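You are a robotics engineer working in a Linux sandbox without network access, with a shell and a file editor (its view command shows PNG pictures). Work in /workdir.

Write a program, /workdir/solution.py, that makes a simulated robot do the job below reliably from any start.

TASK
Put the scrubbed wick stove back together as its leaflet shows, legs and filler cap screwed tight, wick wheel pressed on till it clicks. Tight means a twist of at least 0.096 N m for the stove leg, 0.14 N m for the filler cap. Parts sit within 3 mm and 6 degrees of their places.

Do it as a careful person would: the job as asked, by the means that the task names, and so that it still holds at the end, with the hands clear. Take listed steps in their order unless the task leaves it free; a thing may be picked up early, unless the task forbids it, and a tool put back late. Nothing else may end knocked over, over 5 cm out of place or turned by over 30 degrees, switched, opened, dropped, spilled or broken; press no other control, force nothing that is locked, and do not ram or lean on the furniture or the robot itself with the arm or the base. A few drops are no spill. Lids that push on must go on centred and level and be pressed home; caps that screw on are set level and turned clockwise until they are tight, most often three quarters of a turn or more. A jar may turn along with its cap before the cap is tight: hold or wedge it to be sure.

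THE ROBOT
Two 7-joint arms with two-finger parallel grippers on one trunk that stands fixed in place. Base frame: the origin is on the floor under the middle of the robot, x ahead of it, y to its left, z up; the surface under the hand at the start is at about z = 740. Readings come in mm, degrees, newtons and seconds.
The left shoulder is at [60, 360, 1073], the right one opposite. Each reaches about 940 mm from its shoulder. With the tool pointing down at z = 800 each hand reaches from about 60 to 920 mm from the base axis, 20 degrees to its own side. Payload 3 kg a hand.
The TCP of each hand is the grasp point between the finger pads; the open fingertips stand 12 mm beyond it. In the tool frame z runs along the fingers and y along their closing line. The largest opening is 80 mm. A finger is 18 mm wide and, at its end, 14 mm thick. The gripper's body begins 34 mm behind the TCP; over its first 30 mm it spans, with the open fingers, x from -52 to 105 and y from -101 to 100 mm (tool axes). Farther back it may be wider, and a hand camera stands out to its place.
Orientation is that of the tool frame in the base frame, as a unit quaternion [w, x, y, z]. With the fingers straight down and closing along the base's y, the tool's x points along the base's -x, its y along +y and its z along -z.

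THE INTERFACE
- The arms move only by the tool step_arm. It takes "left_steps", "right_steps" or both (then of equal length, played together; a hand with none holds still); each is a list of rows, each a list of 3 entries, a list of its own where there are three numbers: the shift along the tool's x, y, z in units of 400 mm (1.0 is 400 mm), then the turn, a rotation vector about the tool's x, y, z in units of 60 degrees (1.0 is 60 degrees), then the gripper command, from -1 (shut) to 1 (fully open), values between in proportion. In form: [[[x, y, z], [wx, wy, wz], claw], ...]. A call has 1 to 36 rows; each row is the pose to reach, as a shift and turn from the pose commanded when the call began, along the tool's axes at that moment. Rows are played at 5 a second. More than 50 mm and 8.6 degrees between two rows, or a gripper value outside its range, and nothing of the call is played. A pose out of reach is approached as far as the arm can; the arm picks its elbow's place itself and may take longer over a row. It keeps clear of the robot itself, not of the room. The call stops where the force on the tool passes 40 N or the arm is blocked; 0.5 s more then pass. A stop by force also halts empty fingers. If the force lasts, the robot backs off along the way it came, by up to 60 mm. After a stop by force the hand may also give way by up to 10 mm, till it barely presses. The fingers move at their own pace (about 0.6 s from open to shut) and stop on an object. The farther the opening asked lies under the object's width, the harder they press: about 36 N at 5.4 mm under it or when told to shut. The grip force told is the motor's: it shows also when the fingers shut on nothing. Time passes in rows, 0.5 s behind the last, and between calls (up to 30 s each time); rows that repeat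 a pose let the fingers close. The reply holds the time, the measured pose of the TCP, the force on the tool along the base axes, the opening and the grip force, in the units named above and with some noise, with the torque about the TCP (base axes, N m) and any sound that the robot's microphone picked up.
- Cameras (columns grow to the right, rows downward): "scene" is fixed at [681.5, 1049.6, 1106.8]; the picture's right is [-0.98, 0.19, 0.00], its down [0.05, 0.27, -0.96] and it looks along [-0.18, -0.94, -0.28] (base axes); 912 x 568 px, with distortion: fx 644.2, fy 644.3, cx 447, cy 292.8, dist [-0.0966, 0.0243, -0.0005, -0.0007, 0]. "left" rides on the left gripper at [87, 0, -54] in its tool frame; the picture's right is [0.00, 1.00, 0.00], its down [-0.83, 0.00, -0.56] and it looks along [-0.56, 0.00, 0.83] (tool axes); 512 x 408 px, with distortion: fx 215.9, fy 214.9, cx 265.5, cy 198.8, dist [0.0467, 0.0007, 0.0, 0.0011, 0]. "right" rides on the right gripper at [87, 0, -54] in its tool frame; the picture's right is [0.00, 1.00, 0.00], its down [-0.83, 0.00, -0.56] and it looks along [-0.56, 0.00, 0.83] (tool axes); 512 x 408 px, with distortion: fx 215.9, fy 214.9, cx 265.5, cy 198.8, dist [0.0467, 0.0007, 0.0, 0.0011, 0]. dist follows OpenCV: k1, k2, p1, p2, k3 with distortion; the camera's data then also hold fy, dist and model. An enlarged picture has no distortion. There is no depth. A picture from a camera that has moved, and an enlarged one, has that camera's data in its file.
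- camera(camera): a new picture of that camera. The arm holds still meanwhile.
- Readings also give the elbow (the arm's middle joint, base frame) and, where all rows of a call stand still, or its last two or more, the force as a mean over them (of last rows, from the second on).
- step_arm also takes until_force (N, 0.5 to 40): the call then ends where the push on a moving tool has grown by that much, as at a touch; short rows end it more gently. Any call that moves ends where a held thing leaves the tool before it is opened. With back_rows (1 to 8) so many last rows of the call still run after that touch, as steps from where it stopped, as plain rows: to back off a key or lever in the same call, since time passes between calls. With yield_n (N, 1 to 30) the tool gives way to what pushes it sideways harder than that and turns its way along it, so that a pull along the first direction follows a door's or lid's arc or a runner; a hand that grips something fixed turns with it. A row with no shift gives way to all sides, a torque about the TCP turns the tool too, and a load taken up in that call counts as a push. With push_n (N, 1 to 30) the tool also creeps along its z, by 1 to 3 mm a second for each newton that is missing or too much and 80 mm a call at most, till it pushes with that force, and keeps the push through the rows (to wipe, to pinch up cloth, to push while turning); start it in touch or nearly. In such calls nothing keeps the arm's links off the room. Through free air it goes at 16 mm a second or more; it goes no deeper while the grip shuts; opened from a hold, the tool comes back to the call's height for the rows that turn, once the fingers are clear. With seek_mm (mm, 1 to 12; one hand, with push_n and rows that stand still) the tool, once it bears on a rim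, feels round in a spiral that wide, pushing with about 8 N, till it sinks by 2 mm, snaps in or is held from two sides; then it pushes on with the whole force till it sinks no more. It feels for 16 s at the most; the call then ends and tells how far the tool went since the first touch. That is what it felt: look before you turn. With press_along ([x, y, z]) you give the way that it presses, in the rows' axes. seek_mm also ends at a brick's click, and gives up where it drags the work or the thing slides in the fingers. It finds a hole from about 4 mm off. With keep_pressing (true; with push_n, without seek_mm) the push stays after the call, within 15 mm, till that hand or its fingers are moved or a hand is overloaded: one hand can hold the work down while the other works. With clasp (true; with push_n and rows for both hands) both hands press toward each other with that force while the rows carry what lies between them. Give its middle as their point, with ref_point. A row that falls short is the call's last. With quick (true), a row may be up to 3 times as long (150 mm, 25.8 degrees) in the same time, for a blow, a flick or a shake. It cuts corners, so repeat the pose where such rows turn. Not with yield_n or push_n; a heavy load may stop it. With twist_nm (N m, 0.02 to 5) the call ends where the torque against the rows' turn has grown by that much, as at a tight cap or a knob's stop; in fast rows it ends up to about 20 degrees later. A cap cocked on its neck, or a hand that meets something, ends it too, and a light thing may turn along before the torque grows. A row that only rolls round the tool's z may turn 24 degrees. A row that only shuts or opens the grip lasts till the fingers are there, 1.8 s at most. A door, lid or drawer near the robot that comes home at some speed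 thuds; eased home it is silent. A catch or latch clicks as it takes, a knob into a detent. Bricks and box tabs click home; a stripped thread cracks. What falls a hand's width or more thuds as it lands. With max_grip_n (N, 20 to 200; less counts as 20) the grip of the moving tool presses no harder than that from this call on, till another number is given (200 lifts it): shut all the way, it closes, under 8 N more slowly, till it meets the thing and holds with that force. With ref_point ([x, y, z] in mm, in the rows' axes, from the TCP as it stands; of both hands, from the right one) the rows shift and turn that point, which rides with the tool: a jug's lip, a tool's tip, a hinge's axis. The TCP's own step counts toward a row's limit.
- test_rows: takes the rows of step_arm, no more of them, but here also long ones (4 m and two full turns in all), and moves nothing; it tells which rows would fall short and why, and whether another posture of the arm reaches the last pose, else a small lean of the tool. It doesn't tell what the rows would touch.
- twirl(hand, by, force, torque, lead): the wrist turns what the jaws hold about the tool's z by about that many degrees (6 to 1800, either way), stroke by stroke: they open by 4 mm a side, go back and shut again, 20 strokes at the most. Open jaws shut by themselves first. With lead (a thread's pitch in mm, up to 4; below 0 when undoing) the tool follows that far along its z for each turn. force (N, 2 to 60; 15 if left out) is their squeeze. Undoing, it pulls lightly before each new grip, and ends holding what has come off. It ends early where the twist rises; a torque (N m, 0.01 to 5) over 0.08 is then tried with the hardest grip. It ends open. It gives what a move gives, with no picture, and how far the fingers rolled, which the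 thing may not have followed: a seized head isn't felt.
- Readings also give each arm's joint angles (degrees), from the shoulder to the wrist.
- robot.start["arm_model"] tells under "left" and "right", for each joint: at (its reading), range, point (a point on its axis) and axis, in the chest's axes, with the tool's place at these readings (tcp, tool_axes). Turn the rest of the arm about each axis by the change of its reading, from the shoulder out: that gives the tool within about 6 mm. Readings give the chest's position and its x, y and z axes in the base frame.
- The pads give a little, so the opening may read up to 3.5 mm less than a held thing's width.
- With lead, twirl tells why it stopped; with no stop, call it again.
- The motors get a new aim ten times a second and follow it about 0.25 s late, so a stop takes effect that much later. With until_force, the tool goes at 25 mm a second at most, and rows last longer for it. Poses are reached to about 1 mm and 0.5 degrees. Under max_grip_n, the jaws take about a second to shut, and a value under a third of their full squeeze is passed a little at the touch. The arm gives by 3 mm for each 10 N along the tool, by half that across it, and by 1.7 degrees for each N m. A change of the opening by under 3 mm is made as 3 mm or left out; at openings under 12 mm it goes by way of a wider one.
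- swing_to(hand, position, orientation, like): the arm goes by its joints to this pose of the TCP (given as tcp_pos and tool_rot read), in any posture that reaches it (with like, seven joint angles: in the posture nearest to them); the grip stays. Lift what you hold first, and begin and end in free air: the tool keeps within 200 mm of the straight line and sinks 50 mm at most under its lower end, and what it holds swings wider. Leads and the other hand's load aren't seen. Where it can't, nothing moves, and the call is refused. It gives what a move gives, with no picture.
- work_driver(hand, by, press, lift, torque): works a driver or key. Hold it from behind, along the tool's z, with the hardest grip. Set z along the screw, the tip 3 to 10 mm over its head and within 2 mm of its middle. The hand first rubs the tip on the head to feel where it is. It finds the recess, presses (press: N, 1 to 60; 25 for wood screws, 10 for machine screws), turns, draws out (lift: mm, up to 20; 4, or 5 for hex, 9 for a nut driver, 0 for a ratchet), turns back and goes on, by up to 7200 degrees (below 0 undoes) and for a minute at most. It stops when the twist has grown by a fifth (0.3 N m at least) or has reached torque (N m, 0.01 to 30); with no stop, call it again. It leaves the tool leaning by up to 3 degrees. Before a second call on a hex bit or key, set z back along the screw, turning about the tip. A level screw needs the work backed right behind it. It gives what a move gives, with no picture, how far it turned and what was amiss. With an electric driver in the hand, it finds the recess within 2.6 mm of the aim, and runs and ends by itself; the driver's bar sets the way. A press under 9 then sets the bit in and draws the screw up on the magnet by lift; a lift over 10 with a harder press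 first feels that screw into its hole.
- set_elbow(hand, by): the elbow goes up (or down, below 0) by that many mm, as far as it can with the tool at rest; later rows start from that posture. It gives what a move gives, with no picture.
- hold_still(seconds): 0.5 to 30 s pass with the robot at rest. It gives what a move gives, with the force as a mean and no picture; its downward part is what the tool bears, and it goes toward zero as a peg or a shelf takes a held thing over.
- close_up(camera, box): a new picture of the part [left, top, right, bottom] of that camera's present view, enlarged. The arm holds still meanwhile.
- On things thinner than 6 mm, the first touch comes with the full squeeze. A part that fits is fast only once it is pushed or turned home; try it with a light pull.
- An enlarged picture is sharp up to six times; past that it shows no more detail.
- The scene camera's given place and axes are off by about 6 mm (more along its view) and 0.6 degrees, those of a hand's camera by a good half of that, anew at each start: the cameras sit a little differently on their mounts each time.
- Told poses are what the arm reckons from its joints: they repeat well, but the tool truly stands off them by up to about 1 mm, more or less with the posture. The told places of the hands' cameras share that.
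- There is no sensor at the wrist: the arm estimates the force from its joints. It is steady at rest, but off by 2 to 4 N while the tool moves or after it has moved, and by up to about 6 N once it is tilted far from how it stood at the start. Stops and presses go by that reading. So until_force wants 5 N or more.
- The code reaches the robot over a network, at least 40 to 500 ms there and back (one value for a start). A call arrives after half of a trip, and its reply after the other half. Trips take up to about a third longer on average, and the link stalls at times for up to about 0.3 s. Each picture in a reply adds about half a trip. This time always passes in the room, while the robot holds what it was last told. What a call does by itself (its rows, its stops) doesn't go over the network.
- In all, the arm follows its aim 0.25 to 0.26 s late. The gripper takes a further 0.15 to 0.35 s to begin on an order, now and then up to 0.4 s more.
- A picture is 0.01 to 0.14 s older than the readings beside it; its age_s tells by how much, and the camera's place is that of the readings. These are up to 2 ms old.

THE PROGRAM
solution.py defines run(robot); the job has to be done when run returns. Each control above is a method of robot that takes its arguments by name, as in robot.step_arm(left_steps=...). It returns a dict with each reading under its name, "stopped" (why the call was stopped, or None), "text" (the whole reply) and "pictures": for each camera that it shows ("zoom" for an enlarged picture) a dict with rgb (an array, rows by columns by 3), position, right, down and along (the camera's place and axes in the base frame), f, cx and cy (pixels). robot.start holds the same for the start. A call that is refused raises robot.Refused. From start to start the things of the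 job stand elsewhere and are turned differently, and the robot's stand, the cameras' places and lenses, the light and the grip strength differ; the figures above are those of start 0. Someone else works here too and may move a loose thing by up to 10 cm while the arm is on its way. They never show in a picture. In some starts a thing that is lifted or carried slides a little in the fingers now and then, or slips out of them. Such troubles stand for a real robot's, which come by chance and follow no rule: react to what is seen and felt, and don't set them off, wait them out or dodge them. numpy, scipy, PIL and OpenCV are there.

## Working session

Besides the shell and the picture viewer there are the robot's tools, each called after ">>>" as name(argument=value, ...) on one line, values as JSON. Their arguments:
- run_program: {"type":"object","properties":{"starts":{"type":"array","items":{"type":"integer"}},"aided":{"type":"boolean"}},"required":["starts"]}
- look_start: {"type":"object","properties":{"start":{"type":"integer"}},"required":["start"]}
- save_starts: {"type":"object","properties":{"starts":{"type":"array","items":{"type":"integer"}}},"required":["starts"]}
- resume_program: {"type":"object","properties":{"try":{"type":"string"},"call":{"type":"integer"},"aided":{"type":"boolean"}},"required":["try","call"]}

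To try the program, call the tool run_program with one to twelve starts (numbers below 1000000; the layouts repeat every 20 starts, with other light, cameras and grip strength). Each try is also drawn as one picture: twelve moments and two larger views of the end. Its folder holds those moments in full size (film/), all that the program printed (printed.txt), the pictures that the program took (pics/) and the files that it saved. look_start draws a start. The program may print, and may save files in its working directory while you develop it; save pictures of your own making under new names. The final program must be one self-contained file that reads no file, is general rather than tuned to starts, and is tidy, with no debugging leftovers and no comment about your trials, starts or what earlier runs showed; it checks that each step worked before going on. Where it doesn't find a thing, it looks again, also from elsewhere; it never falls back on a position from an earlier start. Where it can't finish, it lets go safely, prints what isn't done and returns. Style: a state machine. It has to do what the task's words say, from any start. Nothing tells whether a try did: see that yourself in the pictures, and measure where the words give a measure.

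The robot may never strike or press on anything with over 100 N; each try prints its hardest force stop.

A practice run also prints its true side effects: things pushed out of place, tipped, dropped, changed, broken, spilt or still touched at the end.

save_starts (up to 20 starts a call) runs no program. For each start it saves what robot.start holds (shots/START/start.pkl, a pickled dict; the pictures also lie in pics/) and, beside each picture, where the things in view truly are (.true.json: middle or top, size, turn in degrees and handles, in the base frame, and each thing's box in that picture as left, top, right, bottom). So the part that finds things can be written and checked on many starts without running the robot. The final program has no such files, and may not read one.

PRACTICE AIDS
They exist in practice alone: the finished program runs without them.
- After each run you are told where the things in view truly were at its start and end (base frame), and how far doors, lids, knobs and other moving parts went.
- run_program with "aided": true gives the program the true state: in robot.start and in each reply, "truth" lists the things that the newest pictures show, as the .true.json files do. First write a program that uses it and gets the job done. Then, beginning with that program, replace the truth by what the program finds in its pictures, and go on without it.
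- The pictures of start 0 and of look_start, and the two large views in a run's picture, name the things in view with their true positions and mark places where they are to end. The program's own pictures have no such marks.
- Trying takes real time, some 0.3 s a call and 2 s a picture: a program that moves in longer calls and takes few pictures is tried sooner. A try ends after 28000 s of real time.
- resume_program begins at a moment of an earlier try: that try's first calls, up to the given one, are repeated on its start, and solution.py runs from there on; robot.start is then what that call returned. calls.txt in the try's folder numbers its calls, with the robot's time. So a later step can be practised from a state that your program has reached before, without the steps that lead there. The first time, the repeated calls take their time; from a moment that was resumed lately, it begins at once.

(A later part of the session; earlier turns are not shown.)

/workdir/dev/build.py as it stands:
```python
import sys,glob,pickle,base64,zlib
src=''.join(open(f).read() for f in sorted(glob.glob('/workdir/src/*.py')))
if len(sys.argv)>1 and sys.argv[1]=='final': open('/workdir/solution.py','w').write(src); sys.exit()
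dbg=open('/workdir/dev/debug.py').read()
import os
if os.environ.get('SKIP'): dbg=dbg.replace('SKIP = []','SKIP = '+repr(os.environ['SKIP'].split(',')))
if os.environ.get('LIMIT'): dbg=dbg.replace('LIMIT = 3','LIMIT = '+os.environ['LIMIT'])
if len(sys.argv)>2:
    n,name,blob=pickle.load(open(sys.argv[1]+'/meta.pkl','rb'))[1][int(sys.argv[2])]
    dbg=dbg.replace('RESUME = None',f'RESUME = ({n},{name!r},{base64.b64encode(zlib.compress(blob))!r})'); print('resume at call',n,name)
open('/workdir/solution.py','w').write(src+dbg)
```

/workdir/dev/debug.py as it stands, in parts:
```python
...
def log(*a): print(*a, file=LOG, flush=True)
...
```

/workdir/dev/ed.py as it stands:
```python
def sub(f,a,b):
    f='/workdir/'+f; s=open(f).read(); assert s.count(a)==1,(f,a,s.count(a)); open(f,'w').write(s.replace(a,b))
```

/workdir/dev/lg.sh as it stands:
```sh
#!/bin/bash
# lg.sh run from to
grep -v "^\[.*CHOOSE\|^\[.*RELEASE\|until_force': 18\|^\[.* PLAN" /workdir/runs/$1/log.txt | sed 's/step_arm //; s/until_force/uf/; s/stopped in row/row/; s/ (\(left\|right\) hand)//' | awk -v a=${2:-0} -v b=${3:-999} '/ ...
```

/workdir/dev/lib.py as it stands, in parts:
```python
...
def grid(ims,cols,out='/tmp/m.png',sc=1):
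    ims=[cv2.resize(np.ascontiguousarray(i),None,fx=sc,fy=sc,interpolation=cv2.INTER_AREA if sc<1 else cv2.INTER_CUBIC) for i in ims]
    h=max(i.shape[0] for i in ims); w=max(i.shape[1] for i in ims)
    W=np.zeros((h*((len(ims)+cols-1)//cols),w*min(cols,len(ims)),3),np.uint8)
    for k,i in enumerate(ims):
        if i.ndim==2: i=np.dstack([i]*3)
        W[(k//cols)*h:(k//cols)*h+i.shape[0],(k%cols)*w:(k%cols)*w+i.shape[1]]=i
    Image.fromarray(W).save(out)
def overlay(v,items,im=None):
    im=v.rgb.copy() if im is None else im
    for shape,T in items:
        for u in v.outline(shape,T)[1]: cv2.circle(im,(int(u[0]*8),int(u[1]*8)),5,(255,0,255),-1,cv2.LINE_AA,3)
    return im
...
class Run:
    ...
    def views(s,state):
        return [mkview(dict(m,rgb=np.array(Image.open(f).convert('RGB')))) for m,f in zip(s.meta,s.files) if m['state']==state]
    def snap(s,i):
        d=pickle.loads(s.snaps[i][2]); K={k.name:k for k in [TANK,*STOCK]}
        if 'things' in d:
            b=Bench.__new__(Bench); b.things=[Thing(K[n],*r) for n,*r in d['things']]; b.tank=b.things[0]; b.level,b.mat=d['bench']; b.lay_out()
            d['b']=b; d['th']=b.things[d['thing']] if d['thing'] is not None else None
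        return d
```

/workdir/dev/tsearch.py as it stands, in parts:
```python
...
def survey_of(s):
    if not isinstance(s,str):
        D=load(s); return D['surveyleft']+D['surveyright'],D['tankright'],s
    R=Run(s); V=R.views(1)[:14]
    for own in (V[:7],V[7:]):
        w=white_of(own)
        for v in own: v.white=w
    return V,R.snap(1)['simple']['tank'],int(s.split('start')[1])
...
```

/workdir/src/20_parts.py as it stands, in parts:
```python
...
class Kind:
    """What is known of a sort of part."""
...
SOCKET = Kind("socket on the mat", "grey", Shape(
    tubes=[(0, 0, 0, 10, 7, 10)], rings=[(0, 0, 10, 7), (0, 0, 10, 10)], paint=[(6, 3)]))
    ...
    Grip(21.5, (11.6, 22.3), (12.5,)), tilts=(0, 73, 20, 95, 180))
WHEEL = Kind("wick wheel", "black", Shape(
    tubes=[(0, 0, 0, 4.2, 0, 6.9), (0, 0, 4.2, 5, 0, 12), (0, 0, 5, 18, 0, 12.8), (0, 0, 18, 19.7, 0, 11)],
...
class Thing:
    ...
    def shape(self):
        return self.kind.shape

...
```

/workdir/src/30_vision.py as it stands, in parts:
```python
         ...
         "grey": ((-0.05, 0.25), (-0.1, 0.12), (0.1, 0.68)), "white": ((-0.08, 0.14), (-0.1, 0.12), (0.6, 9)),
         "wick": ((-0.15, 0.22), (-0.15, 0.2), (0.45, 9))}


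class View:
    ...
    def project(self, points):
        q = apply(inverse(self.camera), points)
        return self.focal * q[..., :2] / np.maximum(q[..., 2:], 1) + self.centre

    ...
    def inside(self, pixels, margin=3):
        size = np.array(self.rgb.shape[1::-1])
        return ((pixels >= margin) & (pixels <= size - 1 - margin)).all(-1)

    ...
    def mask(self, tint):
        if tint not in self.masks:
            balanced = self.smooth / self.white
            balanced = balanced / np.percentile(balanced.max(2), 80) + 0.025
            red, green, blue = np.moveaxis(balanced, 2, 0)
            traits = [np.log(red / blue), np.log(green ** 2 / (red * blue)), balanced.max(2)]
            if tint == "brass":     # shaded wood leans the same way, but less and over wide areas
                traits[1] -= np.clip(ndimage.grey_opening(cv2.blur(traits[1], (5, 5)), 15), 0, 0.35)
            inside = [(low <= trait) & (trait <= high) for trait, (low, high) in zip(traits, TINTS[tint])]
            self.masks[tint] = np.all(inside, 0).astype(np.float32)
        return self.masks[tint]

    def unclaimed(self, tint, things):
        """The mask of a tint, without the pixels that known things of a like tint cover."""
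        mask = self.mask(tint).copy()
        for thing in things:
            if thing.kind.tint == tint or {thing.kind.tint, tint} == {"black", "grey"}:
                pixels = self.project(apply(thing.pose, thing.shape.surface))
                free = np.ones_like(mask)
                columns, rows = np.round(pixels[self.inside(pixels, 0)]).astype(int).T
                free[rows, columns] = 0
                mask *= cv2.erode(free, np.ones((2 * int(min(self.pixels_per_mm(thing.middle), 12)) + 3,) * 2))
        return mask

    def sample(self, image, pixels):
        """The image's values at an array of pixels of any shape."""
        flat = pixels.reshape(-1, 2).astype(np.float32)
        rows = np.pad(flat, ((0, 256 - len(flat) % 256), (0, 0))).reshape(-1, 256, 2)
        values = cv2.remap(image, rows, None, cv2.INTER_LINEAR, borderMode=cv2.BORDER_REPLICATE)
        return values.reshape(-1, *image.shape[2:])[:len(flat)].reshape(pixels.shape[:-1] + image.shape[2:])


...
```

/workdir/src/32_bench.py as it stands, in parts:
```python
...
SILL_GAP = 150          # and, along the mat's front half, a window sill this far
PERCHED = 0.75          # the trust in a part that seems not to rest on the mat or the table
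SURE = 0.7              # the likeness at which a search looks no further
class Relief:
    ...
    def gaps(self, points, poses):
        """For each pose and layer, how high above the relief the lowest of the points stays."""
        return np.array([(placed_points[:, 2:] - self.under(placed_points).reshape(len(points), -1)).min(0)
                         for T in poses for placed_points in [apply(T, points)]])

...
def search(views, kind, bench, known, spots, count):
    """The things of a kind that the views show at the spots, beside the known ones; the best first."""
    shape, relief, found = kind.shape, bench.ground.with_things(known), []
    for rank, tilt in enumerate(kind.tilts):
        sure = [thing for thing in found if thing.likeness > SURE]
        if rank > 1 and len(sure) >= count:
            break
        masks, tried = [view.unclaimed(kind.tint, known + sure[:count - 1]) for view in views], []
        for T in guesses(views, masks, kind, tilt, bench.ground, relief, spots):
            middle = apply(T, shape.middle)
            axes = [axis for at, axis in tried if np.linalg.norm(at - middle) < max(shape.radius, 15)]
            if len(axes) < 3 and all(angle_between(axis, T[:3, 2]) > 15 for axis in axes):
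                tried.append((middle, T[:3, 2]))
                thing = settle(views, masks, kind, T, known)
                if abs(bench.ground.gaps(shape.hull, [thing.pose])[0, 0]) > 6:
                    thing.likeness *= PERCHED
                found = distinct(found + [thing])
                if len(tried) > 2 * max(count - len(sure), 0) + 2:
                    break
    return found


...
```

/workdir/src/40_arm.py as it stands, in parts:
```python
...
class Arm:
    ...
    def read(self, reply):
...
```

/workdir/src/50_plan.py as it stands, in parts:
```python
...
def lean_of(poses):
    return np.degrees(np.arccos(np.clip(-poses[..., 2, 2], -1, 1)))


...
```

View /tmp/m.png

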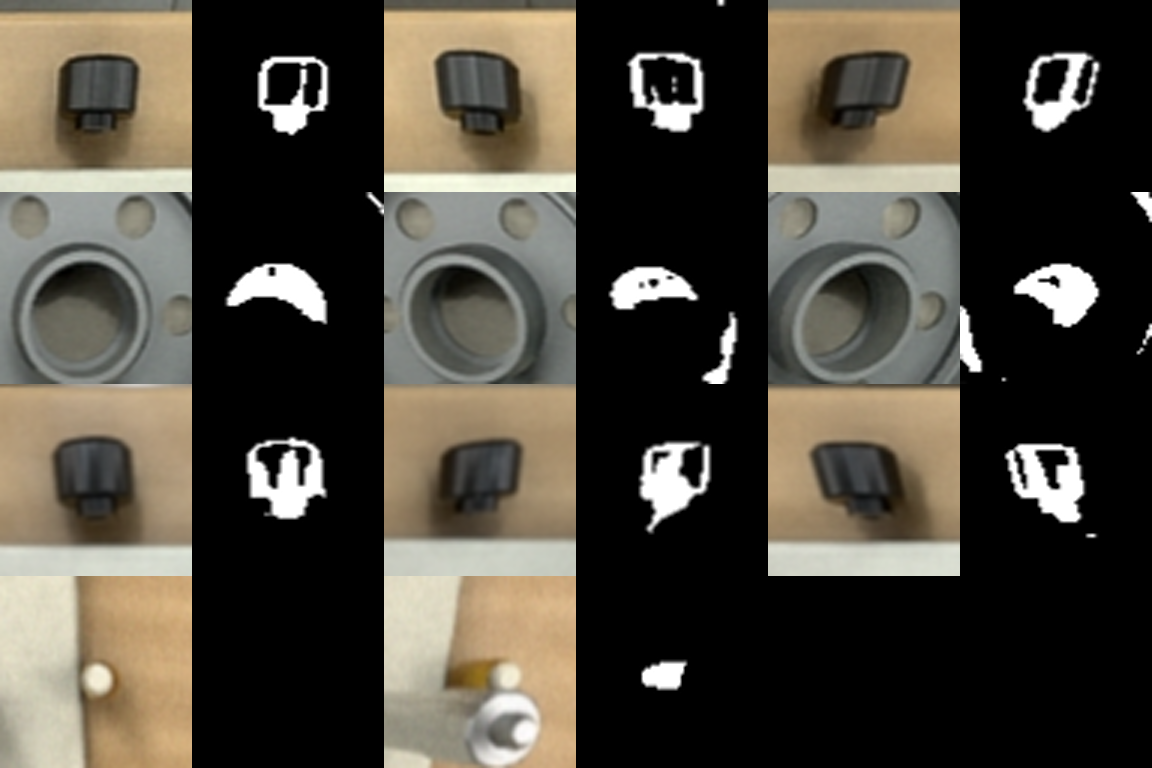

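```bash
cd /workdir && cat > /tmp/p8.py <<'E'
__name__='x'
exec(open('/workdir/dev/tsearch.py').read())
W={'017_start5':(470,174,751),'017_start0':(423,250,752),'017_start8':(477,395,751),21:(444,181,759),23:(327,278,750),27:(378,261,752),32:(588,179,760),35:(354,416,752),'016_start4':(477,291,751)}
for s,p in W.items():
    V,_,_=survey_of(s); X=[]
    for v in V:
        u=v.project(np.array(p,float))
        if not v.inside(u,12): continue
        bal=v.smooth/v.white; bal=bal/np.percentile(bal.max(2),80)+.025
        r,g,b=v.sample(bal.astype(np.float32),u+np.mgrid[-6:7,-6:7].reshape(2,-1).T*1.).T
        X.append(np.stack([np.log(r/b),np.log(g*g/r/b),np.maximum(np.maximum(r,g),b)],1))
    X=np.vstack(X); print(s,np.percentile(X,(3,20,50,80,97),axis=0).T.round(2).tolist())
E
python /tmp/p8.py
```

```text
017_start5 [[-0.1, -0.09, -0.08, -0.04, 0.25], [-0.07, -0.06, -0.04, -0.02, 0.04], [0.17, 0.27, 0.43, 0.46, 0.51]]
017_start0 [[-0.13, -0.12, -0.09, -0.03, 0.12], [-0.08, -0.07, -0.05, -0.04, 0.01], [0.18, 0.25, 0.36, 0.43, 0.48]]
017_start8 [[-0.15, -0.14, -0.08, -0.05, 0.12], [-0.1, -0.08, -0.06, -0.04, 0.07], [0.18, 0.31, 0.46, 0.68, 0.72]]
21 [[-0.1, -0.08, -0.06, -0.01, 0.02], [-0.08, -0.06, -0.03, 0.01, 0.05], [0.2, 0.21, 0.34, 0.4, 0.46]]
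23 [[-0.09, -0.05, -0.01, 0.04, 0.19], [-0.06, -0.03, -0.0, 0.03, 0.1], [0.16, 0.22, 0.24, 0.27, 0.41]]
27 [[-0.17, -0.15, -0.13, -0.1, 0.12], [-0.08, -0.04, -0.01, 0.04, 0.09], [0.16, 0.26, 0.29, 0.31, 0.33]]
32 [[-0.14, -0.08, 0.0, 0.08, 0.12], [-0.09, -0.06, -0.01, 0.03, 0.09], [0.14, 0.17, 0.21, 0.36, 0.49]]
35 [[-0.13, -0.11, -0.07, 0.01, 0.32], [-0.09, -0.05, -0.02, 0.0, 0.04], [0.07, 0.17, 0.27, 0.44, 0.54]]
016_start4 [[-0.15, -0.13, -0.08, -0.05, 0.05], [-0.08, -0.06, -0.04, -0.02, 0.01], [0.2, 0.29, 0.35, 0.37, 0.41]]
```

```bash
cd /workdir && python - <<'E'
import sys; sys.path.insert(0,'dev')
from ed import sub
sub('src/30_vision.py','''         "wick": ((-0.15, 0.22), (-0.15, 0.2), (0.45, 9))}
''','''         "wick": ((-0.15, 0.22), (-0.15, 0.2), (0.45, 9)), "glossy": ((-0.4, 0.4), (-0.3, 0.25), (-9, 0.42))}
MISTAKEN = {"black": ["grey"], "grey": ["black", "glossy"], "glossy": ["black", "grey", "steel"]}
''')
sub('src/30_vision.py','''            inside = [(low''','''            if tint == "glossy":    # black with bluish highlights
                traits[2] -= 3 * np.clip(-traits[0] - 0.02, 0, 0.1)
            inside = [(low''')
sub('src/30_vision.py','''thing.kind.tint == tint or {thing.kind.tint, tint} == {"black", "grey"}:''','''thing.kind.tint in [tint, *MISTAKEN.get(tint, [])]:''')
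sub('src/20_parts.py','Kind("wick wheel", "black"','Kind("wick wheel", "glossy"')
sub('src/32_bench.py','''                if abs(bench.ground.gaps(shape.hull, [thing.pose])[0, 0]) > 6:
''','''                enclosed = any(np.linalg.norm((thing.middle - other.middle)[:2]) < other.shape.radius - shape.radius
                               for other in known if other.kind is not SOCKET)
                if enclosed or abs(bench.ground.gaps(shape.hull, [thing.pose])[0, 0]) > 6:
''')
sub('src/32_bench.py','seems not to rest on the mat or the table','seems to lie on or in another')
E
(python dev/tsearch.py "['017_start5','017_start0','017_start8',21,23,27]" > /tmp/o1 2>&1 &  python dev/tsearch.py "[28,30,32,35,39,'016_start4']" > /tmp/o2 2>&1; wait); cat /tmp/o1 /tmp/o2 | grep -v mat
```

```text
  wheel [(array([470., 174., 749.]), 88, 0.74)] 95s
  wheel [(array([423., 250., 752.]), 88, 0.7)] 105s
  wick holder      11.0s [0.73 0.6  0.58 0.57 0.56 0.5  0.35] [(3.2, 104, 90)] [479. 207. 770.]
  wheel [(array([477., 393., 750.]), 27, 0.73)] 98s
  wick holder      7.3s [0.82 0.78 0.76 0.72 0.72 0.5  0.37] [] [381. 343. 761.]
  wheel [(array([444., 181., 759.]), 0, 0.87)] 71s
  wheel [(array([327., 278., 750.]), 12, 0.75)] 68s
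  wheel [(array([378., 261., 752.]), 91, 0.73)] 71s
  wick holder      7.9s [0.81 0.78 0.77 0.73 0.71 0.61 0.33] [(6.3, 91, 90)] [406. 145. 770.]
  wheel [(array([478., 398., 749.]), 0, 0.83)] 76s
  wheel [(array([540., 373., 760.]), 0, 0.85)] 82s
  wick holder      14.8s [0.66 0.66 0.64 0.6  0.57 0.57 0.25] [] [405. 156. 770.]
  wheel [(array([587., 179., 761.]), 23, 0.7)] 102s
  narrow sleeve    13.4s [0.53 0.23] [] [617. -74. 785.]
  wheel [(array([354., 416., 752.]), 90, 0.87)] 83s
  wheel [(array([318., 162., 752.]), 90, 0.81)] 75s
  wheel [(array([477., 291., 751.]), 12, 0.77)] 78s
```

```bash
cd /workdir && LIMIT=4 python dev/build.py && python -c "
import ast;ast.parse(open('solution.py').read())" && python -m pyflakes solution.py 2>/dev/null | head
```

```text
(no output)
```

>>> run_program(starts=[100,101,103,105,107,108])

```text
start 100: the program ran to its end; ended at 1661 s after 621 calls; force stops 0; side effects: none; picture: runs/018_start100/film.png
truly, at the start (base frame, mm): brass wick holder middle [534.0, 316.0, 770.0], turned -107.0 degrees; brass wick holder middle [570.0, 298.0, 770.0], turned 176.0 degrees; brass wick holder middle [510.0, 492.0, 760.0], turned -2.0 degrees; brass wick holder middle [458.0, 196.0, 770.0], turned 116.0 degrees; brass wick holder middle [426.0, 372.0, 760.0], turned 0.0 degrees; brass wick holder middle [519.0, 230.0, 770.0], turned -107.0 degrees; wick trough middle [525.0, -155.0, 762.0], turned -90.0 degrees; narrow flame sleeve middle [643.0, 227.0, 785.0], turned -118.0 degrees; wide flame sleeve middle [760.0, 154.0, 786.0], turned -113.0 degrees; chimney jacket middle [756.0, 5.0, 798.0], turned 93.0 degrees; flame spreader middle [495.0, -280.0, 762.0], turned -90.0 degrees; stove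 top plate middle [725.0, 421.0, 757.0], turned 88.0 degrees; pot stand middle [736.0, -364.0, 766.0], turned -4.0 degrees; fuel strainer middle [571.0, -273.0, 761.0], turned -128.0 degrees; stove leg middle [495.0, 350.0, 823.0], turned -90.0 degrees; stove leg middle [495.0, 400.0, 823.0], turned -90.0 degrees
truly, at the end (base frame, mm): brass wick holder middle [554.0, 83.0, 822.0], turned -115.0 degrees; brass wick holder middle [555.0, 9.0, 822.0], turned 176.0 degrees; brass wick holder middle [522.0, 64.0, 822.0], turned -32.0 degrees; brass wick holder middle [587.0, 27.0, 822.0], turned 121.0 degrees; brass wick holder middle [523.0, 27.0, 822.0], turned 5.0 degrees; brass wick holder middle [586.0, 64.0, 822.0], turned -116.0 degrees; wick trough middle [554.0, 46.0, 834.0], turned -89.0 degrees; narrow flame sleeve middle [554.0, 45.0, 861.0], turned -118.0 degrees; wide flame sleeve middle [553.0, 46.0, 862.0], turned -142.0 degrees; chimney jacket middle [554.0, 45.0, 874.0], turned 83.0 degrees; flame spreader middle [554.0, 45.0, 901.0], turned -93.0 degrees; stove top plate middle [555.0, 45.0, 945.0], turned 150.0 degrees; pot stand middle [554.0, 46.0, 956.0], turned -30.0 degrees; stove leg middle [645.0, 47.0, 875.0], turned -74.0 degrees; stove leg middle [511.0, -33.0, 875.0], turned -84.0 degrees; stove leg middle [509.0, 123.0, 875.0], turned -87.0 degrees

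start 101: the program ran to its end; ended at 2272 s after 817 calls; force stops 0; side effects: none; picture: runs/018_start101/film.png
truly, at the start (base frame, mm): brass wick holder middle [328.0, 168.0, 760.0], turned 158.0 degrees; brass wick holder middle [361.0, 161.0, 770.0], turned 97.0 degrees; brass wick holder middle [326.0, 273.0, 760.0], turned -153.0 degrees; brass wick holder middle [343.0, 219.0, 770.0], turned 47.0 degrees; brass wick holder middle [411.0, 93.0, 770.0], turned -176.0 degrees; brass wick holder middle [383.0, 344.0, 760.0], turned -60.0 degrees; wick trough middle [425.0, -305.0, 762.0], turned -90.0 degrees; narrow flame sleeve middle [656.0, -137.0, 785.0], turned 8.0 degrees; wide flame sleeve middle [675.0, 34.0, 786.0], turned -164.0 degrees; chimney jacket middle [625.0, -250.0, 798.0], turned -90.0 degrees; flame spreader middle [378.0, -415.0, 762.0], turned -178.0 degrees; stove top plate middle [595.0, 259.0, 757.0], turned -90.0 degrees; pot stand middle [685.0, -470.0, 766.0], turned -13.0 degrees; fuel strainer middle [350.0, -540.0, 761.0], turned 38.0 degrees; stove leg middle [395.0, 200.0, 823.0], turned -90.0 degrees; stove leg middle [395.0, 250.0, 823.0], turned -90.0 degrees
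truly, at the end (base frame, mm): brass wick holder middle [486.0, -85.0, 822.0], turned 158.0 degrees; brass wick holder middle [454.0, -141.0, 822.0], turned -153.0 degrees; brass wick holder middle [453.0, -67.0, 822.0], turned -172.0 degrees; brass wick holder middle [486.0, -122.0, 822.0], turned -175.0 degrees; wick trough middle [454.0, -105.0, 834.0], turned -90.0 degrees; narrow flame sleeve middle [454.0, -104.0, 861.0], turned -23.0 degrees; wide flame sleeve middle [453.0, -104.0, 862.0], turned -157.0 degrees; chimney jacket middle [455.0, -105.0, 874.0], turned -88.0 degrees; flame spreader middle [455.0, -104.0, 901.0], turned -158.0 degrees; stove top plate middle [455.0, -104.0, 945.0], turned -89.0 degrees; pot stand middle [455.0, -105.0, 956.0], turned -31.0 degrees; stove leg middle [410.0, -183.0, 875.0], turned -87.0 degrees; stove leg middle [544.0, -103.0, 875.0], turned -87.0 degrees; stove leg middle [408.0, -27.0, 875.0], turned -89.0 degrees; filler cap middle [371.0, -105.0, 820.0], turned 115.0 degrees; wick wheel middle [497.0, -176.0, 816.0], turned 111.0 degrees
carry: stopped in row 15 (right hand): the held thing left the tool; the commanded pose is now the measured one
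carry: stopped in row 4 (right hand): the held thing left the tool; the commanded pose is now the measured one
carry: stopped in row 7 (right hand): the held thing left the tool; the commanded pose is now the measured one

start 103: the program ran to its end; ended at 1944 s after 757 calls; force stops 1, the hardest at 94 N; side effects: none; picture: runs/018_start103/film.png
truly, at the start (base frame, mm): brass wick holder middle [373.0, 123.0, 770.0], turned 14.0 degrees; brass wick holder middle [317.0, 217.0, 746.0], turned 94.0 degrees; brass wick holder middle [365.0, 223.0, 770.0], turned -147.0 degrees; brass wick holder middle [353.0, 166.0, 770.0], turned 52.0 degrees; brass wick holder middle [326.0, 120.0, 760.0], turned 171.0 degrees; brass wick holder middle [358.0, 397.0, 760.0], turned 98.0 degrees; wick trough middle [362.0, -291.0, 762.0], turned 165.0 degrees; narrow flame sleeve middle [623.0, -52.0, 785.0], turned -144.0 degrees; wide flame sleeve middle [642.0, 84.0, 786.0], turned 174.0 degrees; chimney jacket middle [648.0, -220.0, 798.0], turned 70.0 degrees; flame spreader middle [416.0, -503.0, 760.0], turned 21.0 degrees; stove top plate middle [599.0, 265.0, 757.0], turned -90.0 degrees; pot stand middle [648.0, -467.0, 765.0], turned 45.0 degrees; fuel strainer middle [488.0, -504.0, 751.0], turned -94.0 degrees; stove leg middle [395.0, 250.0, 823.0], turned -90.0 degrees; stove leg middle [395.0, 300.0, 823.0], turned -90.0 degrees
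truly, at the end (base frame, mm): brass wick holder middle [486.0, -73.0, 822.0], turned 14.0 degrees; brass wick holder middle [409.0, -46.0, 808.0], turned 26.0 degrees; brass wick holder middle [421.0, -38.0, 822.0], turned -120.0 degrees; brass wick holder middle [453.0, -18.0, 822.0], turned 53.0 degrees; brass wick holder middle [486.0, -37.0, 822.0], turned 174.0 degrees; brass wick holder middle [454.0, -92.0, 822.0], turned 96.0 degrees; wick trough middle [362.0, -291.0, 762.0], turned 165.0 degrees; narrow flame sleeve middle [623.0, -52.0, 785.0], turned -144.0 degrees; wide flame sleeve middle [642.0, 84.0, 786.0], turned 174.0 degrees; chimney jacket middle [648.0, -220.0, 798.0], turned 70.0 degrees; flame spreader middle [416.0, -504.0, 760.0], turned 21.0 degrees; stove top plate middle [599.0, 265.0, 757.0], turned -90.0 degrees; pot stand middle [648.0, -468.0, 765.0], turned 45.0 degrees; stove leg middle [395.0, 250.0, 823.0], turned -90.0 degrees; stove leg middle [395.0, 300.0, 823.0], turned -90.0 degrees; stove leg middle [395.0, 350.0, 823.0], turned -90.0 degrees
pick: the wick holder has moved
seat: the left hand met something
plan: no way to take the wick holder
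plan: no way to take the wick holder
plan: no way to take the wick holder
not done: 1 x wick holder
not done: 1 x wick trough
not done: 3 x leg
not done: 1 x narrow sleeve
not done: 1 x wide sleeve
not done: 1 x jacket
not done: 1 x flame spreader
not done: 1 x top plate
not done: 1 x pot stand

start 105: the program ran to its end; ended at 1712 s after 696 calls; force stops 0; side effects: none; picture: runs/018_start105/film.png
truly, at the start (base frame, mm): brass wick holder middle [679.0, 271.0, 770.0], turned -165.0 degrees; brass wick holder middle [651.0, 242.0, 770.0], turned -90.0 degrees; brass wick holder middle [603.0, 476.0, 770.0], turned -5.0 degrees; brass wick holder middle [630.0, 191.0, 770.0], turned 127.0 degrees; brass wick holder middle [507.0, 403.0, 770.0], turned -84.0 degrees; brass wick holder middle [688.0, 212.0, 770.0], turned -97.0 degrees; wick trough middle [575.0, -155.0, 762.0], turned -90.0 degrees; narrow flame sleeve middle [868.0, 19.0, 781.0], turned -87.0 degrees; wide flame sleeve middle [777.0, 244.0, 786.0], turned -172.0 degrees; chimney jacket middle [795.0, -100.0, 798.0], turned -94.0 degrees; flame spreader middle [589.0, -286.0, 762.0], turned 120.0 degrees; stove top plate middle [790.0, 435.0, 757.0], turned -89.0 degrees; pot stand middle [761.0, -288.0, 766.0], turned -176.0 degrees; fuel strainer middle [633.0, -408.0, 751.0], turned 106.0 degrees; stove leg middle [545.0, 350.0, 823.0], turned -90.0 degrees; stove leg middle [545.0, 400.0, 823.0], turned -90.0 degrees
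truly, at the end (base frame, mm): brass wick holder middle [572.0, 27.0, 822.0], turned -163.0 degrees; brass wick holder middle [604.0, 82.0, 822.0], turned -89.0 degrees; brass wick holder middle [572.0, 64.0, 822.0], turned 4.0 degrees; brass wick holder middle [636.0, 64.0, 822.0], turned 128.0 degrees; brass wick holder middle [636.0, 27.0, 822.0], turned -103.0 degrees; brass wick holder middle [604.0, 8.0, 822.0], turned -99.0 degrees; wick trough middle [604.0, 45.0, 834.0], turned -30.0 degrees; narrow flame sleeve middle [604.0, 44.0, 861.0], turned 150.0 degrees; wide flame sleeve middle [603.0, 46.0, 862.0], turned 150.0 degrees; chimney jacket middle [604.0, 45.0, 874.0], turned -95.0 degrees; flame spreader middle [604.0, 44.0, 901.0], turned 122.0 degrees; stove top plate middle [603.0, 45.0, 945.0], turned -90.0 degrees; pot stand middle [604.0, 45.0, 956.0], turned -150.0 degrees; stove leg middle [559.0, -33.0, 875.0], turned -80.0 degrees; stove leg middle [559.0, 123.0, 875.0], turned -76.0 degrees; stove leg middle [694.0, 46.0, 875.0], turned -88.0 degrees
pick: the jacket has moved

start 107: the program ran to its end; ended at 1928 s after 698 calls; force stops 0; side effects: none; picture: runs/018_start107/film.png
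truly, at the start (base frame, mm): brass wick holder middle [378.0, 177.0, 760.0], turned -127.0 degrees; brass wick holder middle [366.0, 148.0, 746.0], turned 88.0 degrees; brass wick holder middle [491.0, 282.0, 770.0], turned -39.0 degrees; brass wick holder middle [474.0, 339.0, 770.0], turned 164.0 degrees; brass wick holder middle [519.0, 221.0, 770.0], turned 8.0 degrees; brass wick holder middle [589.0, 75.0, 770.0], turned -77.0 degrees; wick trough middle [475.0, -255.0, 762.0], turned -90.0 degrees; narrow flame sleeve middle [698.0, -60.0, 785.0], turned -90.0 degrees; wide flame sleeve middle [704.0, 50.0, 786.0], turned 65.0 degrees; chimney jacket middle [731.0, -188.0, 798.0], turned 5.0 degrees; flame spreader middle [445.0, -380.0, 762.0], turned -90.0 degrees; stove top plate middle [627.0, 354.0, 757.0], turned 176.0 degrees; pot stand middle [716.0, -430.0, 766.0], turned -73.0 degrees; fuel strainer middle [587.0, -482.0, 761.0], turned 86.0 degrees; stove leg middle [445.0, 250.0, 823.0], turned -90.0 degrees; stove leg middle [445.0, 300.0, 823.0], turned -90.0 degrees
truly, at the end (base frame, mm): brass wick holder middle [536.0, -37.0, 822.0], turned -127.0 degrees; brass wick holder middle [504.0, -18.0, 822.0], turned -44.0 degrees; brass wick holder middle [472.0, -73.0, 822.0], turned 38.0 degrees; brass wick holder middle [504.0, -92.0, 822.0], turned -1.0 degrees; brass wick holder middle [536.0, -74.0, 822.0], turned -75.0 degrees; wick trough middle [505.0, -55.0, 834.0], turned -30.0 degrees; narrow flame sleeve middle [505.0, -55.0, 861.0], turned -88.0 degrees; wide flame sleeve middle [505.0, -55.0, 862.0], turned 68.0 degrees; chimney jacket middle [505.0, -55.0, 874.0], turned -4.0 degrees; flame spreader middle [505.0, -55.0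, 901.0], turned -93.0 degrees; stove top plate middle [504.0, -56.0, 945.0], turned 150.0 degrees; pot stand middle [504.0, -56.0, 956.0], turned -90.0 degrees; stove leg middle [458.0, -133.0, 875.0], turned -80.0 degrees; stove leg middle [594.0, -56.0, 875.0], turned -77.0 degrees; stove leg middle [459.0, 23.0, 875.0], turned -77.0 degrees; filler cap middle [421.0, -54.0, 820.0], turned 139.0 degrees
pick: stopped in row 6 (right hand): the held thing left the tool; the commanded pose is now the measured one

start 108: the program ran to its end; ended at 1617 s after 681 calls; force stops 0; side effects: none; picture: runs/018_start108/film.png
truly, at the start (base frame, mm): brass wick holder middle [478.0, 210.0, 770.0], turned 72.0 degrees; brass wick holder middle [379.0, 319.0, 760.0], turned -173.0 degrees; brass wick holder middle [554.0, 133.0, 770.0], turned 49.0 degrees; brass wick holder middle [406.0, 144.0, 770.0], turned -42.0 degrees; brass wick holder middle [405.0, 261.0, 770.0], turned -145.0 degrees; brass wick holder middle [440.0, 409.0, 746.0], turned 180.0 degrees; wick trough middle [475.0, -255.0, 762.0], turned -90.0 degrees; narrow flame sleeve middle [762.0, -65.0, 783.0], turned 117.0 degrees; wide flame sleeve middle [678.0, 73.0, 786.0], turned -90.0 degrees; chimney jacket middle [675.0, -200.0, 798.0], turned -90.0 degrees; flame spreader middle [377.0, -493.0, 759.0], turned -6.0 degrees; stove top plate middle [632.0, 267.0, 757.0], turned -90.0 degrees; pot stand middle [701.0, -436.0, 766.0], turned -58.0 degrees; fuel strainer middle [513.0, -508.0, 751.0], turned 172.0 degrees; stove leg middle [445.0, 250.0, 823.0], turned -90.0 degrees; stove leg middle [445.0, 300.0, 823.0], turned -90.0 degrees
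truly, at the end (base frame, mm): brass wick holder middle [504.0, -19.0, 822.0], turned 67.0 degrees; brass wick holder middle [472.0, -37.0, 822.0], turned -172.0 degrees; brass wick holder middle [536.0, -74.0, 822.0], turned 53.0 degrees; brass wick holder middle [504.0, -93.0, 822.0], turned -40.0 degrees; brass wick holder middle [536.0, -37.0, 822.0], turned -5.0 degrees; brass wick holder middle [523.0, -52.0, 808.0], turned 80.0 degrees; wick trough middle [475.0, -255.0, 762.0], turned -90.0 degrees; narrow flame sleeve middle [763.0, -65.0, 783.0], turned 117.0 degrees; wide flame sleeve middle [678.0, 73.0, 786.0], turned -90.0 degrees; chimney jacket middle [675.0, -200.0, 798.0], turned -90.0 degrees; flame spreader middle [377.0, -493.0, 759.0], turned -7.0 degrees; stove top plate middle [632.0, 267.0, 757.0], turned -90.0 degrees; pot stand middle [701.0, -436.0, 766.0], turned -58.0 degrees; stove leg middle [445.0, 250.0, 823.0], turned -90.0 degrees; stove leg middle [445.0, 300.0, 823.0], turned -90.0 degrees; stove leg middle [445.0, 350.0, 823.0], turned -90.0 degrees
verify: the wick holder does not show in its place
plan: no way to take the wick holder
plan: no way to take the wick holder
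plan: no way to take the wick holder
plan: no way to take the wick holder
plan: no way to take the wick holder
not done: 1 x wick holder
not done: 1 x wick trough
not done: 3 x leg
not done: 1 x narrow sleeve
not done: 1 x wide sleeve
not done: 1 x jacket
not done: 1 x flame spreader
not done: 1 x top plate
not done: 1 x pot stand
```

```bash
cd /workdir; for s in 100 101 103 105 107 108; do tail -1 runs/018_start$s/log.txt; done; W=230 dev/lg.sh 018_start103 | grep -n "!!!!" ; W=260 dev/lg.sh 018_start103 | awk '/!!!! the left hand met/{f=1} {a[NR]=$0} f&&!p{for(i=NR-32;i<NR;i++)print a[i];p=1} f{print; if(++c>22) exit}'
```

```text
END 1661.2 2638
END 2271.6 3152
END 1944.3 2644
END 1712.4 2637
END 1928.2 2952
END 1616.8 2554
232:  !!!! the wick holder has moved
265:  !!!! the left hand met something
312:  !!!! no way to take the wick holder
357:  !!!! no way to take the wick holder
405:  !!!! no way to take the wick holder
[111] #469 t1163 r1536 RECOVER wick holder
    #471 {'uf': 25} p[489.0, -384.7, 851.1] F[-0.1, -0.1, -1.5] w27.7 
[112] #471 t1170 r1540 SURVEY 
    #477 set_elbow {'hand': 'right', 'by': 15.37} p[416.1, -392.7, 1080.4] F[-0.1, -0.1, -1.5] w79.9 
    #488 set_elbow {'hand': 'right', 'by': 7.79} p[447.6, -473.9, 1281.3] F[-0.3, 0.1, 1.1] w79.9 
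    #494 set_elbow {'hand': 'left', 'by': 8.2} p[421.3, 285.3, 1090.2] F[1.0, 0.1, 0.6] w79.5 
    stove True [ 0.06 -0.01] yaw 0.25 support 0.84
    p plate [599, 265, 757] 0 l0.86; jacket [648, -220, 798] 0 l0.79; t stand [649, -468, 763] 7 l0.82;  trough [362, -291, 760] 0 l0.89;  sleeve [643, 84, 786] 0 l0.74;  sleeve [624, -52, 784] 0 l0.59; preader [416, -504, 758] 22 l0.86; leg [395, 251, 823] 0 
[114] #504 t1255 r1671 LOCATE wick holder
    at [ 490.67 -298.39  755.81] by [ 0.25 -0.    0.08] tilt 89.9 like 0.96 9s
    right cost 13.8 yaw -0>-0 lean 15>15 home False -> PICK
[116] #509 t1264 r1683 PICK wick holder
    last look [-0.02  0.24  0.  ] width 10.6 joints [ 15.  20.  -7. 140.   8.  36.   2.]
[117] #517 t1290 r1701 CARRY wick holder
    #520 in hand: shift [-0.11  0.33  0.16] turn [ 0.09  0.37 -0.  ] support 0.97
[118] #520 t1300 r1714 SEAT wick holder
    #523 in hand: shift [-0.06  0.03  0.06] turn [ 0.15  0.16 -0.  ] support 0.95
    #525 {'uf': 7} p[509.3, -294.0, 765.1] F[0.2, 0.0, -1.3] w10.6 
    left 0.4 side [-0.31  0.19] F [ 0.2  0.  -1.3]
[120] #527 t1311 r1725 LOCATE wick holder
    at [ 519.78 -291.98  756.25] by [-0.22  2.02 -0.02] tilt 88.4 like 0.96 7s
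    #533 test_rows left hand would fall short: row 20, 21, 22, 23, 24, 25, 26, 27, 28 (row 20: the arm is stretched; short by 32.0 mm and 274.0 degrees; another posture 
    left cost 19.1 yaw -179>-80 lean 43>45 home True -> PICK
[122] #535 t1326 r1740 PICK wick holder
    #537 set_elbow {'hand': 'left', 'by': 6.08} p[501.8, -292.8, 952.7] F[0.3, 0.5, 0.1] w22.1 
    last look [-0.5  -0.48  0.  ] width 10.2 joints [ 60.  60.   1.  72. -63.  44. -72.]
[123] #544 t1354 r1754 CARRY wick holder
    #546 set_elbow {'hand': 'left', 'by': 57.18} p[418.7, -64.4, 960.3] F[0.4, -1.8, -0.3] w10.2 
    #548 in hand: shift [ 4.66  0.2  -5.78] turn [-0.39 15.39 -0.07] support 0.81
    stove True [ 0.06 -0.6 ] yaw 0.06 support 0.97
[124] #548 t1367 r1766 SEAT wick holder
    #550 {'uf': 12} p[419.7, -62.4, 862.1] F[0.3, -2.7, -0.8] w10.2 stops so far: 1, the hardest at 94 N | row 6: the force on the tool passed its limit at 94 N (the readings are from after the stop)
  !!!! the left hand met something
[125] #550 t1372 r1772 RECOVER wick holder
    #551 {} p[419.4, -62.7, 861.9] F[0.2, -2.0, -1.1] w16.2 stops so far: 1, the hardest at 94 N
    #552 {'uf': 25} p[419.4, -62.6, 922.1] F[-0.4, -1.4, -1.9] w16.2 stops so far: 1, the hardest at 94 N
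[126] #552 t1378 r1779 SURVEY 
    #553 {} p[501.1, -23.5, 1089.1] F[0.7, 0.3, 0.5] w79.9 stops so far: 1, the hardest at 94 N
    #554 set_elbow {'hand': 'left', 'by': 15.8} p[500.6, -24.3, 1089.7] F[0.2, -0.4, 0.2] w79.9 stops so far: 1, the hardest at 94 N
    #556 {} p[521.4, 146.2, 1090.2] F[1.0, 0.4, 0.4] w79.9 stops so far: 1, the hardest at 94 N
    #558 {} p[502.0, 315.7, 1089.4] F[0.3, -0.2, 0.4] w79.9 stops so far: 1, the hardest at 94 N
    #560 {} p[530.9, 435.7, 1090.2] F[-0.1, -0.6, 0.1] w79.9 stops so far: 1, the hardest at 94 N
    #562 {} p[641.0, 284.8, 1089.7] F[0.0, 1.1, -0.1] w79.9 stops so far: 1, the hardest at 94 N
    #564 {} p[641.1, 96.3, 1089.1] F[0.1, 1.7, 0.6] w79.9 stops so far: 1, the hardest at 94 N
    #566 {} p[641.5, -85.1, 1089.2] F[0.3, 0.2, -0.3] w79.9 stops so far: 1, the hardest at 94 N
    #568 {} p[448.9, 366.4, 1278.0] F[0.3, -0.3, 0.9] w79.9 stops so far: 1, the hardest at 94 N
    #569 {} p[494.4, -82.5, 1080.6] F[0.3, -0.1, -1.0] w79.5 stops so far: 1, the hardest at 94 N
    #571 {} p[514.8, -253.9, 1080.6] F[0.5, 0.4, -0.6] w79.5 stops so far: 1, the hardest at 94 N
    #573 {} p[495.4, -423.2, 1079.7] F[-0.6, 0.0, -0.5] w79.5 stops so far: 1, the hardest at 94 N
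    #575 {} p[526.6, -532.0, 1170.6] F[0.0, -0.1, -1.2] w79.5 stops so far: 1, the hardest at 94 N
    #576 {'uf': 12} p[525.7, -532.7, 1079.8] F[0.5, 0.3, -0.2] w79.5 stops so far: 1, the hardest at 94 N
    #578 {} p[635.4, -392.8, 1170.9] F[0.1, -0.3, -0.8] w79.5 stops so far: 1, the hardest at 94 N
    #579 {'uf': 12} p[635.6, -393.3, 1080.2] F[-0.8, -0.6, 0.0] w79.5 stops so far: 1, the hardest at 94 N
    #581 {} p[635.5, -202.7, 1080.5] F[0.2, 0.6, -0.5] w79.5 stops so far: 1, the hardest at 94 N
    #583 {} p[634.7, -23.1, 1079.7] F[0.1, -0.2, -1.3] w79.5 stops so far: 1, the hardest at 94 N
```

```bash
cd /workdir && W=260 dev/lg.sh 018_start108 | awk '/!!!! the wick holder does/{f=1} {a[NR]=$0} f&&!p{for(i=NR-36;i<NR;i++)print a[i];p=1} f{print; if(++c>8) exit}'
```

```text
[20] #129 t251 r475 LOCATE filler cap
    at [ 476.56 -377.48  761.65] by [-0.5  -0.51  1.83] tilt 0.0 like 0.90 7s
    right cost 5.9 yaw 48>50 lean 0>0 home True -> PICK
[22] #134 t259 r483 PICK filler cap
    last look [-0.08  0.42  0.  ] width 31.5 joints [-17.  16.  11. 152. -13.  14. -40.]
[23] #142 t277 r498 CARRY filler cap
    #145 in hand: shift [ 0.51 -0.16  0.88] turn [ 0.18  0.97 -0.  ] support 0.99
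    stove True [-0.27  0.84] yaw 0.35 support 0.93
[24] #145 t285 r510 SEAT filler cap
    #148 in hand: shift [-0.58 -0.01  0.36] turn [-0.07 -0.11 -0.  ] support 0.98
    stove True [-0.02  0.69] yaw 0.53 support 1.00
    #150 {'uf': 7} p[421.7, -55.1, 830.7] F[0.1, -0.4, 0.9] w31.5 row 10: touch
    left -0.0 side [-0.65 -0.16] F [ 0.1 -0.4  0.9]
[25] #150 t292 r523 FASTEN filler cap
    #151 twirl {'hand': 'right', 'by': 1440, 'force': 15, 'torque': 0.2, 'lead': 2} p[421.3, -55.9, 826.6] F[0.1, -0.2, 0.4] w48.8 fingers rolled: 694.0 | strokes: 7 | stopped: the twist at the wrist rose to the torque asked for
    left -4.1 side [-0.88 -0.97] F [ 0.1 -0.2  0.4]
[27] #152 t356 r706 VERIFY filler cap
    stove True [-0.63 -1.01] yaw 0.40 support 0.99
    sits [-83.24   0.17  57.1 ] tilt 0.0 support 0.90 CHOOSE
[29] #157 t371 r718 LOCATE wick holder
    #161 set_elbow {'hand': 'left', 'by': 8.58} p[425.5, 512.6, 950.5] F[0.2, 1.0, 1.7] w80.0 
    at [441.84 410.45 746.59] by [ 0.43  0.28 -3.96] tilt 86.9 like 0.74 9s
    left cost 11.6 yaw 94>-170 lean 42>45 home True -> PICK
[31] #163 t380 r729 PICK wick holder
    last look [-0.41 -0.6  -0.  ] width 10.5 joints [-23.  21.   1. 144.  59.  48.  20.]
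[32] #171 t404 r748 CARRY wick holder
    #174 set_elbow {'hand': 'left', 'by': 16.56} p[544.8, -35.2, 958.1] F[-0.3, -0.7, 2.3] w10.5 
    #176 in hand: shift [0.33 0.28 0.2 ] turn [-0.37  0.52  0.  ] support 0.83
    stove True [-2.64 -1.13] yaw 0.25 support 0.94
[33] #176 t420 r769 SEAT wick holder
    #179 in hand: shift [ 8.74  0.48 -7.87] turn [-0.78 16.22 -0.14] support 0.87
    stove True [-1.12 -0.54] yaw 0.47 support 0.92
    #181 {'uf': 7} p[538.6, -37.3, 840.0] F[-3.1, -0.2, 4.3] w10.5 
    left 0.3 side [-0.98 -0.47] F [-3.1 -0.2  4.3]
[35] #183 t432 r798 VERIFY wick holder
    stove True [3.67 0.82] yaw 0.40 support 0.97
  !!!! the wick holder does not show in its place
[36] #188 t444 r810 RECOVER wick holder
    #190 {'uf': 25} p[529.4, -35.0, 1010.6] F[1.2, -1.3, 0.6] w29.5 
[37] #190 t451 r815 SURVEY 
    #196 set_elbow {'hand': 'left', 'by': 9.07} p[469.3, 285.7, 1087.8] F[-0.6, 0.6, 2.4] w79.8 
    #207 set_elbow {'hand': 'left', 'by': 8.06} p[451.9, 365.8, 1281.0] F[-0.6, 1.2, 0.7] w79.8 
    stove True [0.45 0.42] yaw 0.42 support 0.95
    #239 set_elbow {'hand': 'right', 'by': 7.68} p[451.5, -475.0, 1279.3] F[-1.1, 0.3, -1.0] w79.7 
    stove True [ 0.06 -0.04] yaw 0.43 support 0.94
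```

```bash
cd /workdir && cat > /tmp/p9.py <<'E'
exec(open('/workdir/dev/lib.py').read())
ims=[]
for a in sys.argv[1:]:
    run,i=a.split(':'); i=int(i); R=Run(run); d0=R.snap(i); d=R.snap(i+1); v=R.views(i)[0]; th=d['th']
    im=overlay(v,[(th.shape,v.tool@d['move']['held'])])
    ims+=[v.rgb,im]; print(a,d0['move']['held'][:3,3],d['move']['held'][:3,3],lean_of(v.tool),v.tool[:3,3])
grid(ims,4,sc=.75)
E
python /tmp/p9.py 018_start108:32 018_start108:33 018_start103:123; grep -E "^5(4[4-9]|50) " runs/018_start103/all.txt | cut -c1-260
```

```text
018_start108:32 [16.75  0.   29.33] [17.09  0.28 29.53] 44.80748869196959 [545.5 -35.1 867.9]
018_start108:33 [17.09  0.28 29.53] [25.83  0.76 21.66] 45.31294108584967 [543.1 -35.9 858.3]
018_start103:123 [18.16  0.   31.49] [22.82  0.2  25.7 ] 45.38870631507792 [419.6 -64.6 881.2]
544 step_arm left 7 {'until_force': 18} t 1353.8 real 1754 [504.1, -292.6, 791.2] [0.4, 0.5, -0.2] [-0.31, -0.12, 0.0] 10.2 [59.9, 60.3, 1.3, 72.0, -63.0, 43.6, -72.1] None
545 step_arm left 24 {} t 1359.5 real 1759 [418.8, -64.2, 960.4] [0.3, -2.0, -0.6] [0.05, 0.16, 0.02] 10.2 [-32.1, 31.8, 73.1, 146.6, -18.9, -9.5, -30.9] None
546 set_elbow left 0 {'hand': 'left', 'by': 57.18} t 1363.1 real 1762 [418.7, -64.4, 960.3] [0.4, -1.8, -0.3] [0.05, 0.18, 0.02] 10.2 [-32.0, 31.8, 73.1, 146.5, -18.9, -9.5, -30.9] None
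547 step_arm left 17 {'until_force': 12} t 1367.4 real 1765 [419.6, -64.6, 881.2] [0.9, -1.2, -1.0] [-0.04, 0.02, 0.19] 10.2 [-14.4, 38.3, 53.8, 144.5, -17.5, -19.4, -37.1] None
549 step_arm left 4 {'until_force': 12} t 1369.8 real 1768 [419.4, -62.5, 879.3] [-0.8, -1.5, 0.0] [-0.1, -0.01, -0.16] 10.2 [-20.0, 54.2, 53.6, 144.4, -29.3, -32.8, -42.3] None
550 step_arm left 6 {'until_force': 12} t 1372.0 real 1772 [419.7, -62.4, 862.1] [0.3, -2.7, -0.8] [-0.21, -0.04, -0.08] 10.2 [-19.4, 57.0, 53.0, 143.6, -26.7, -32.6, -47.0] stopped in row 6 (left hand): the force on the tool passed its limit at 94 N (the read
```

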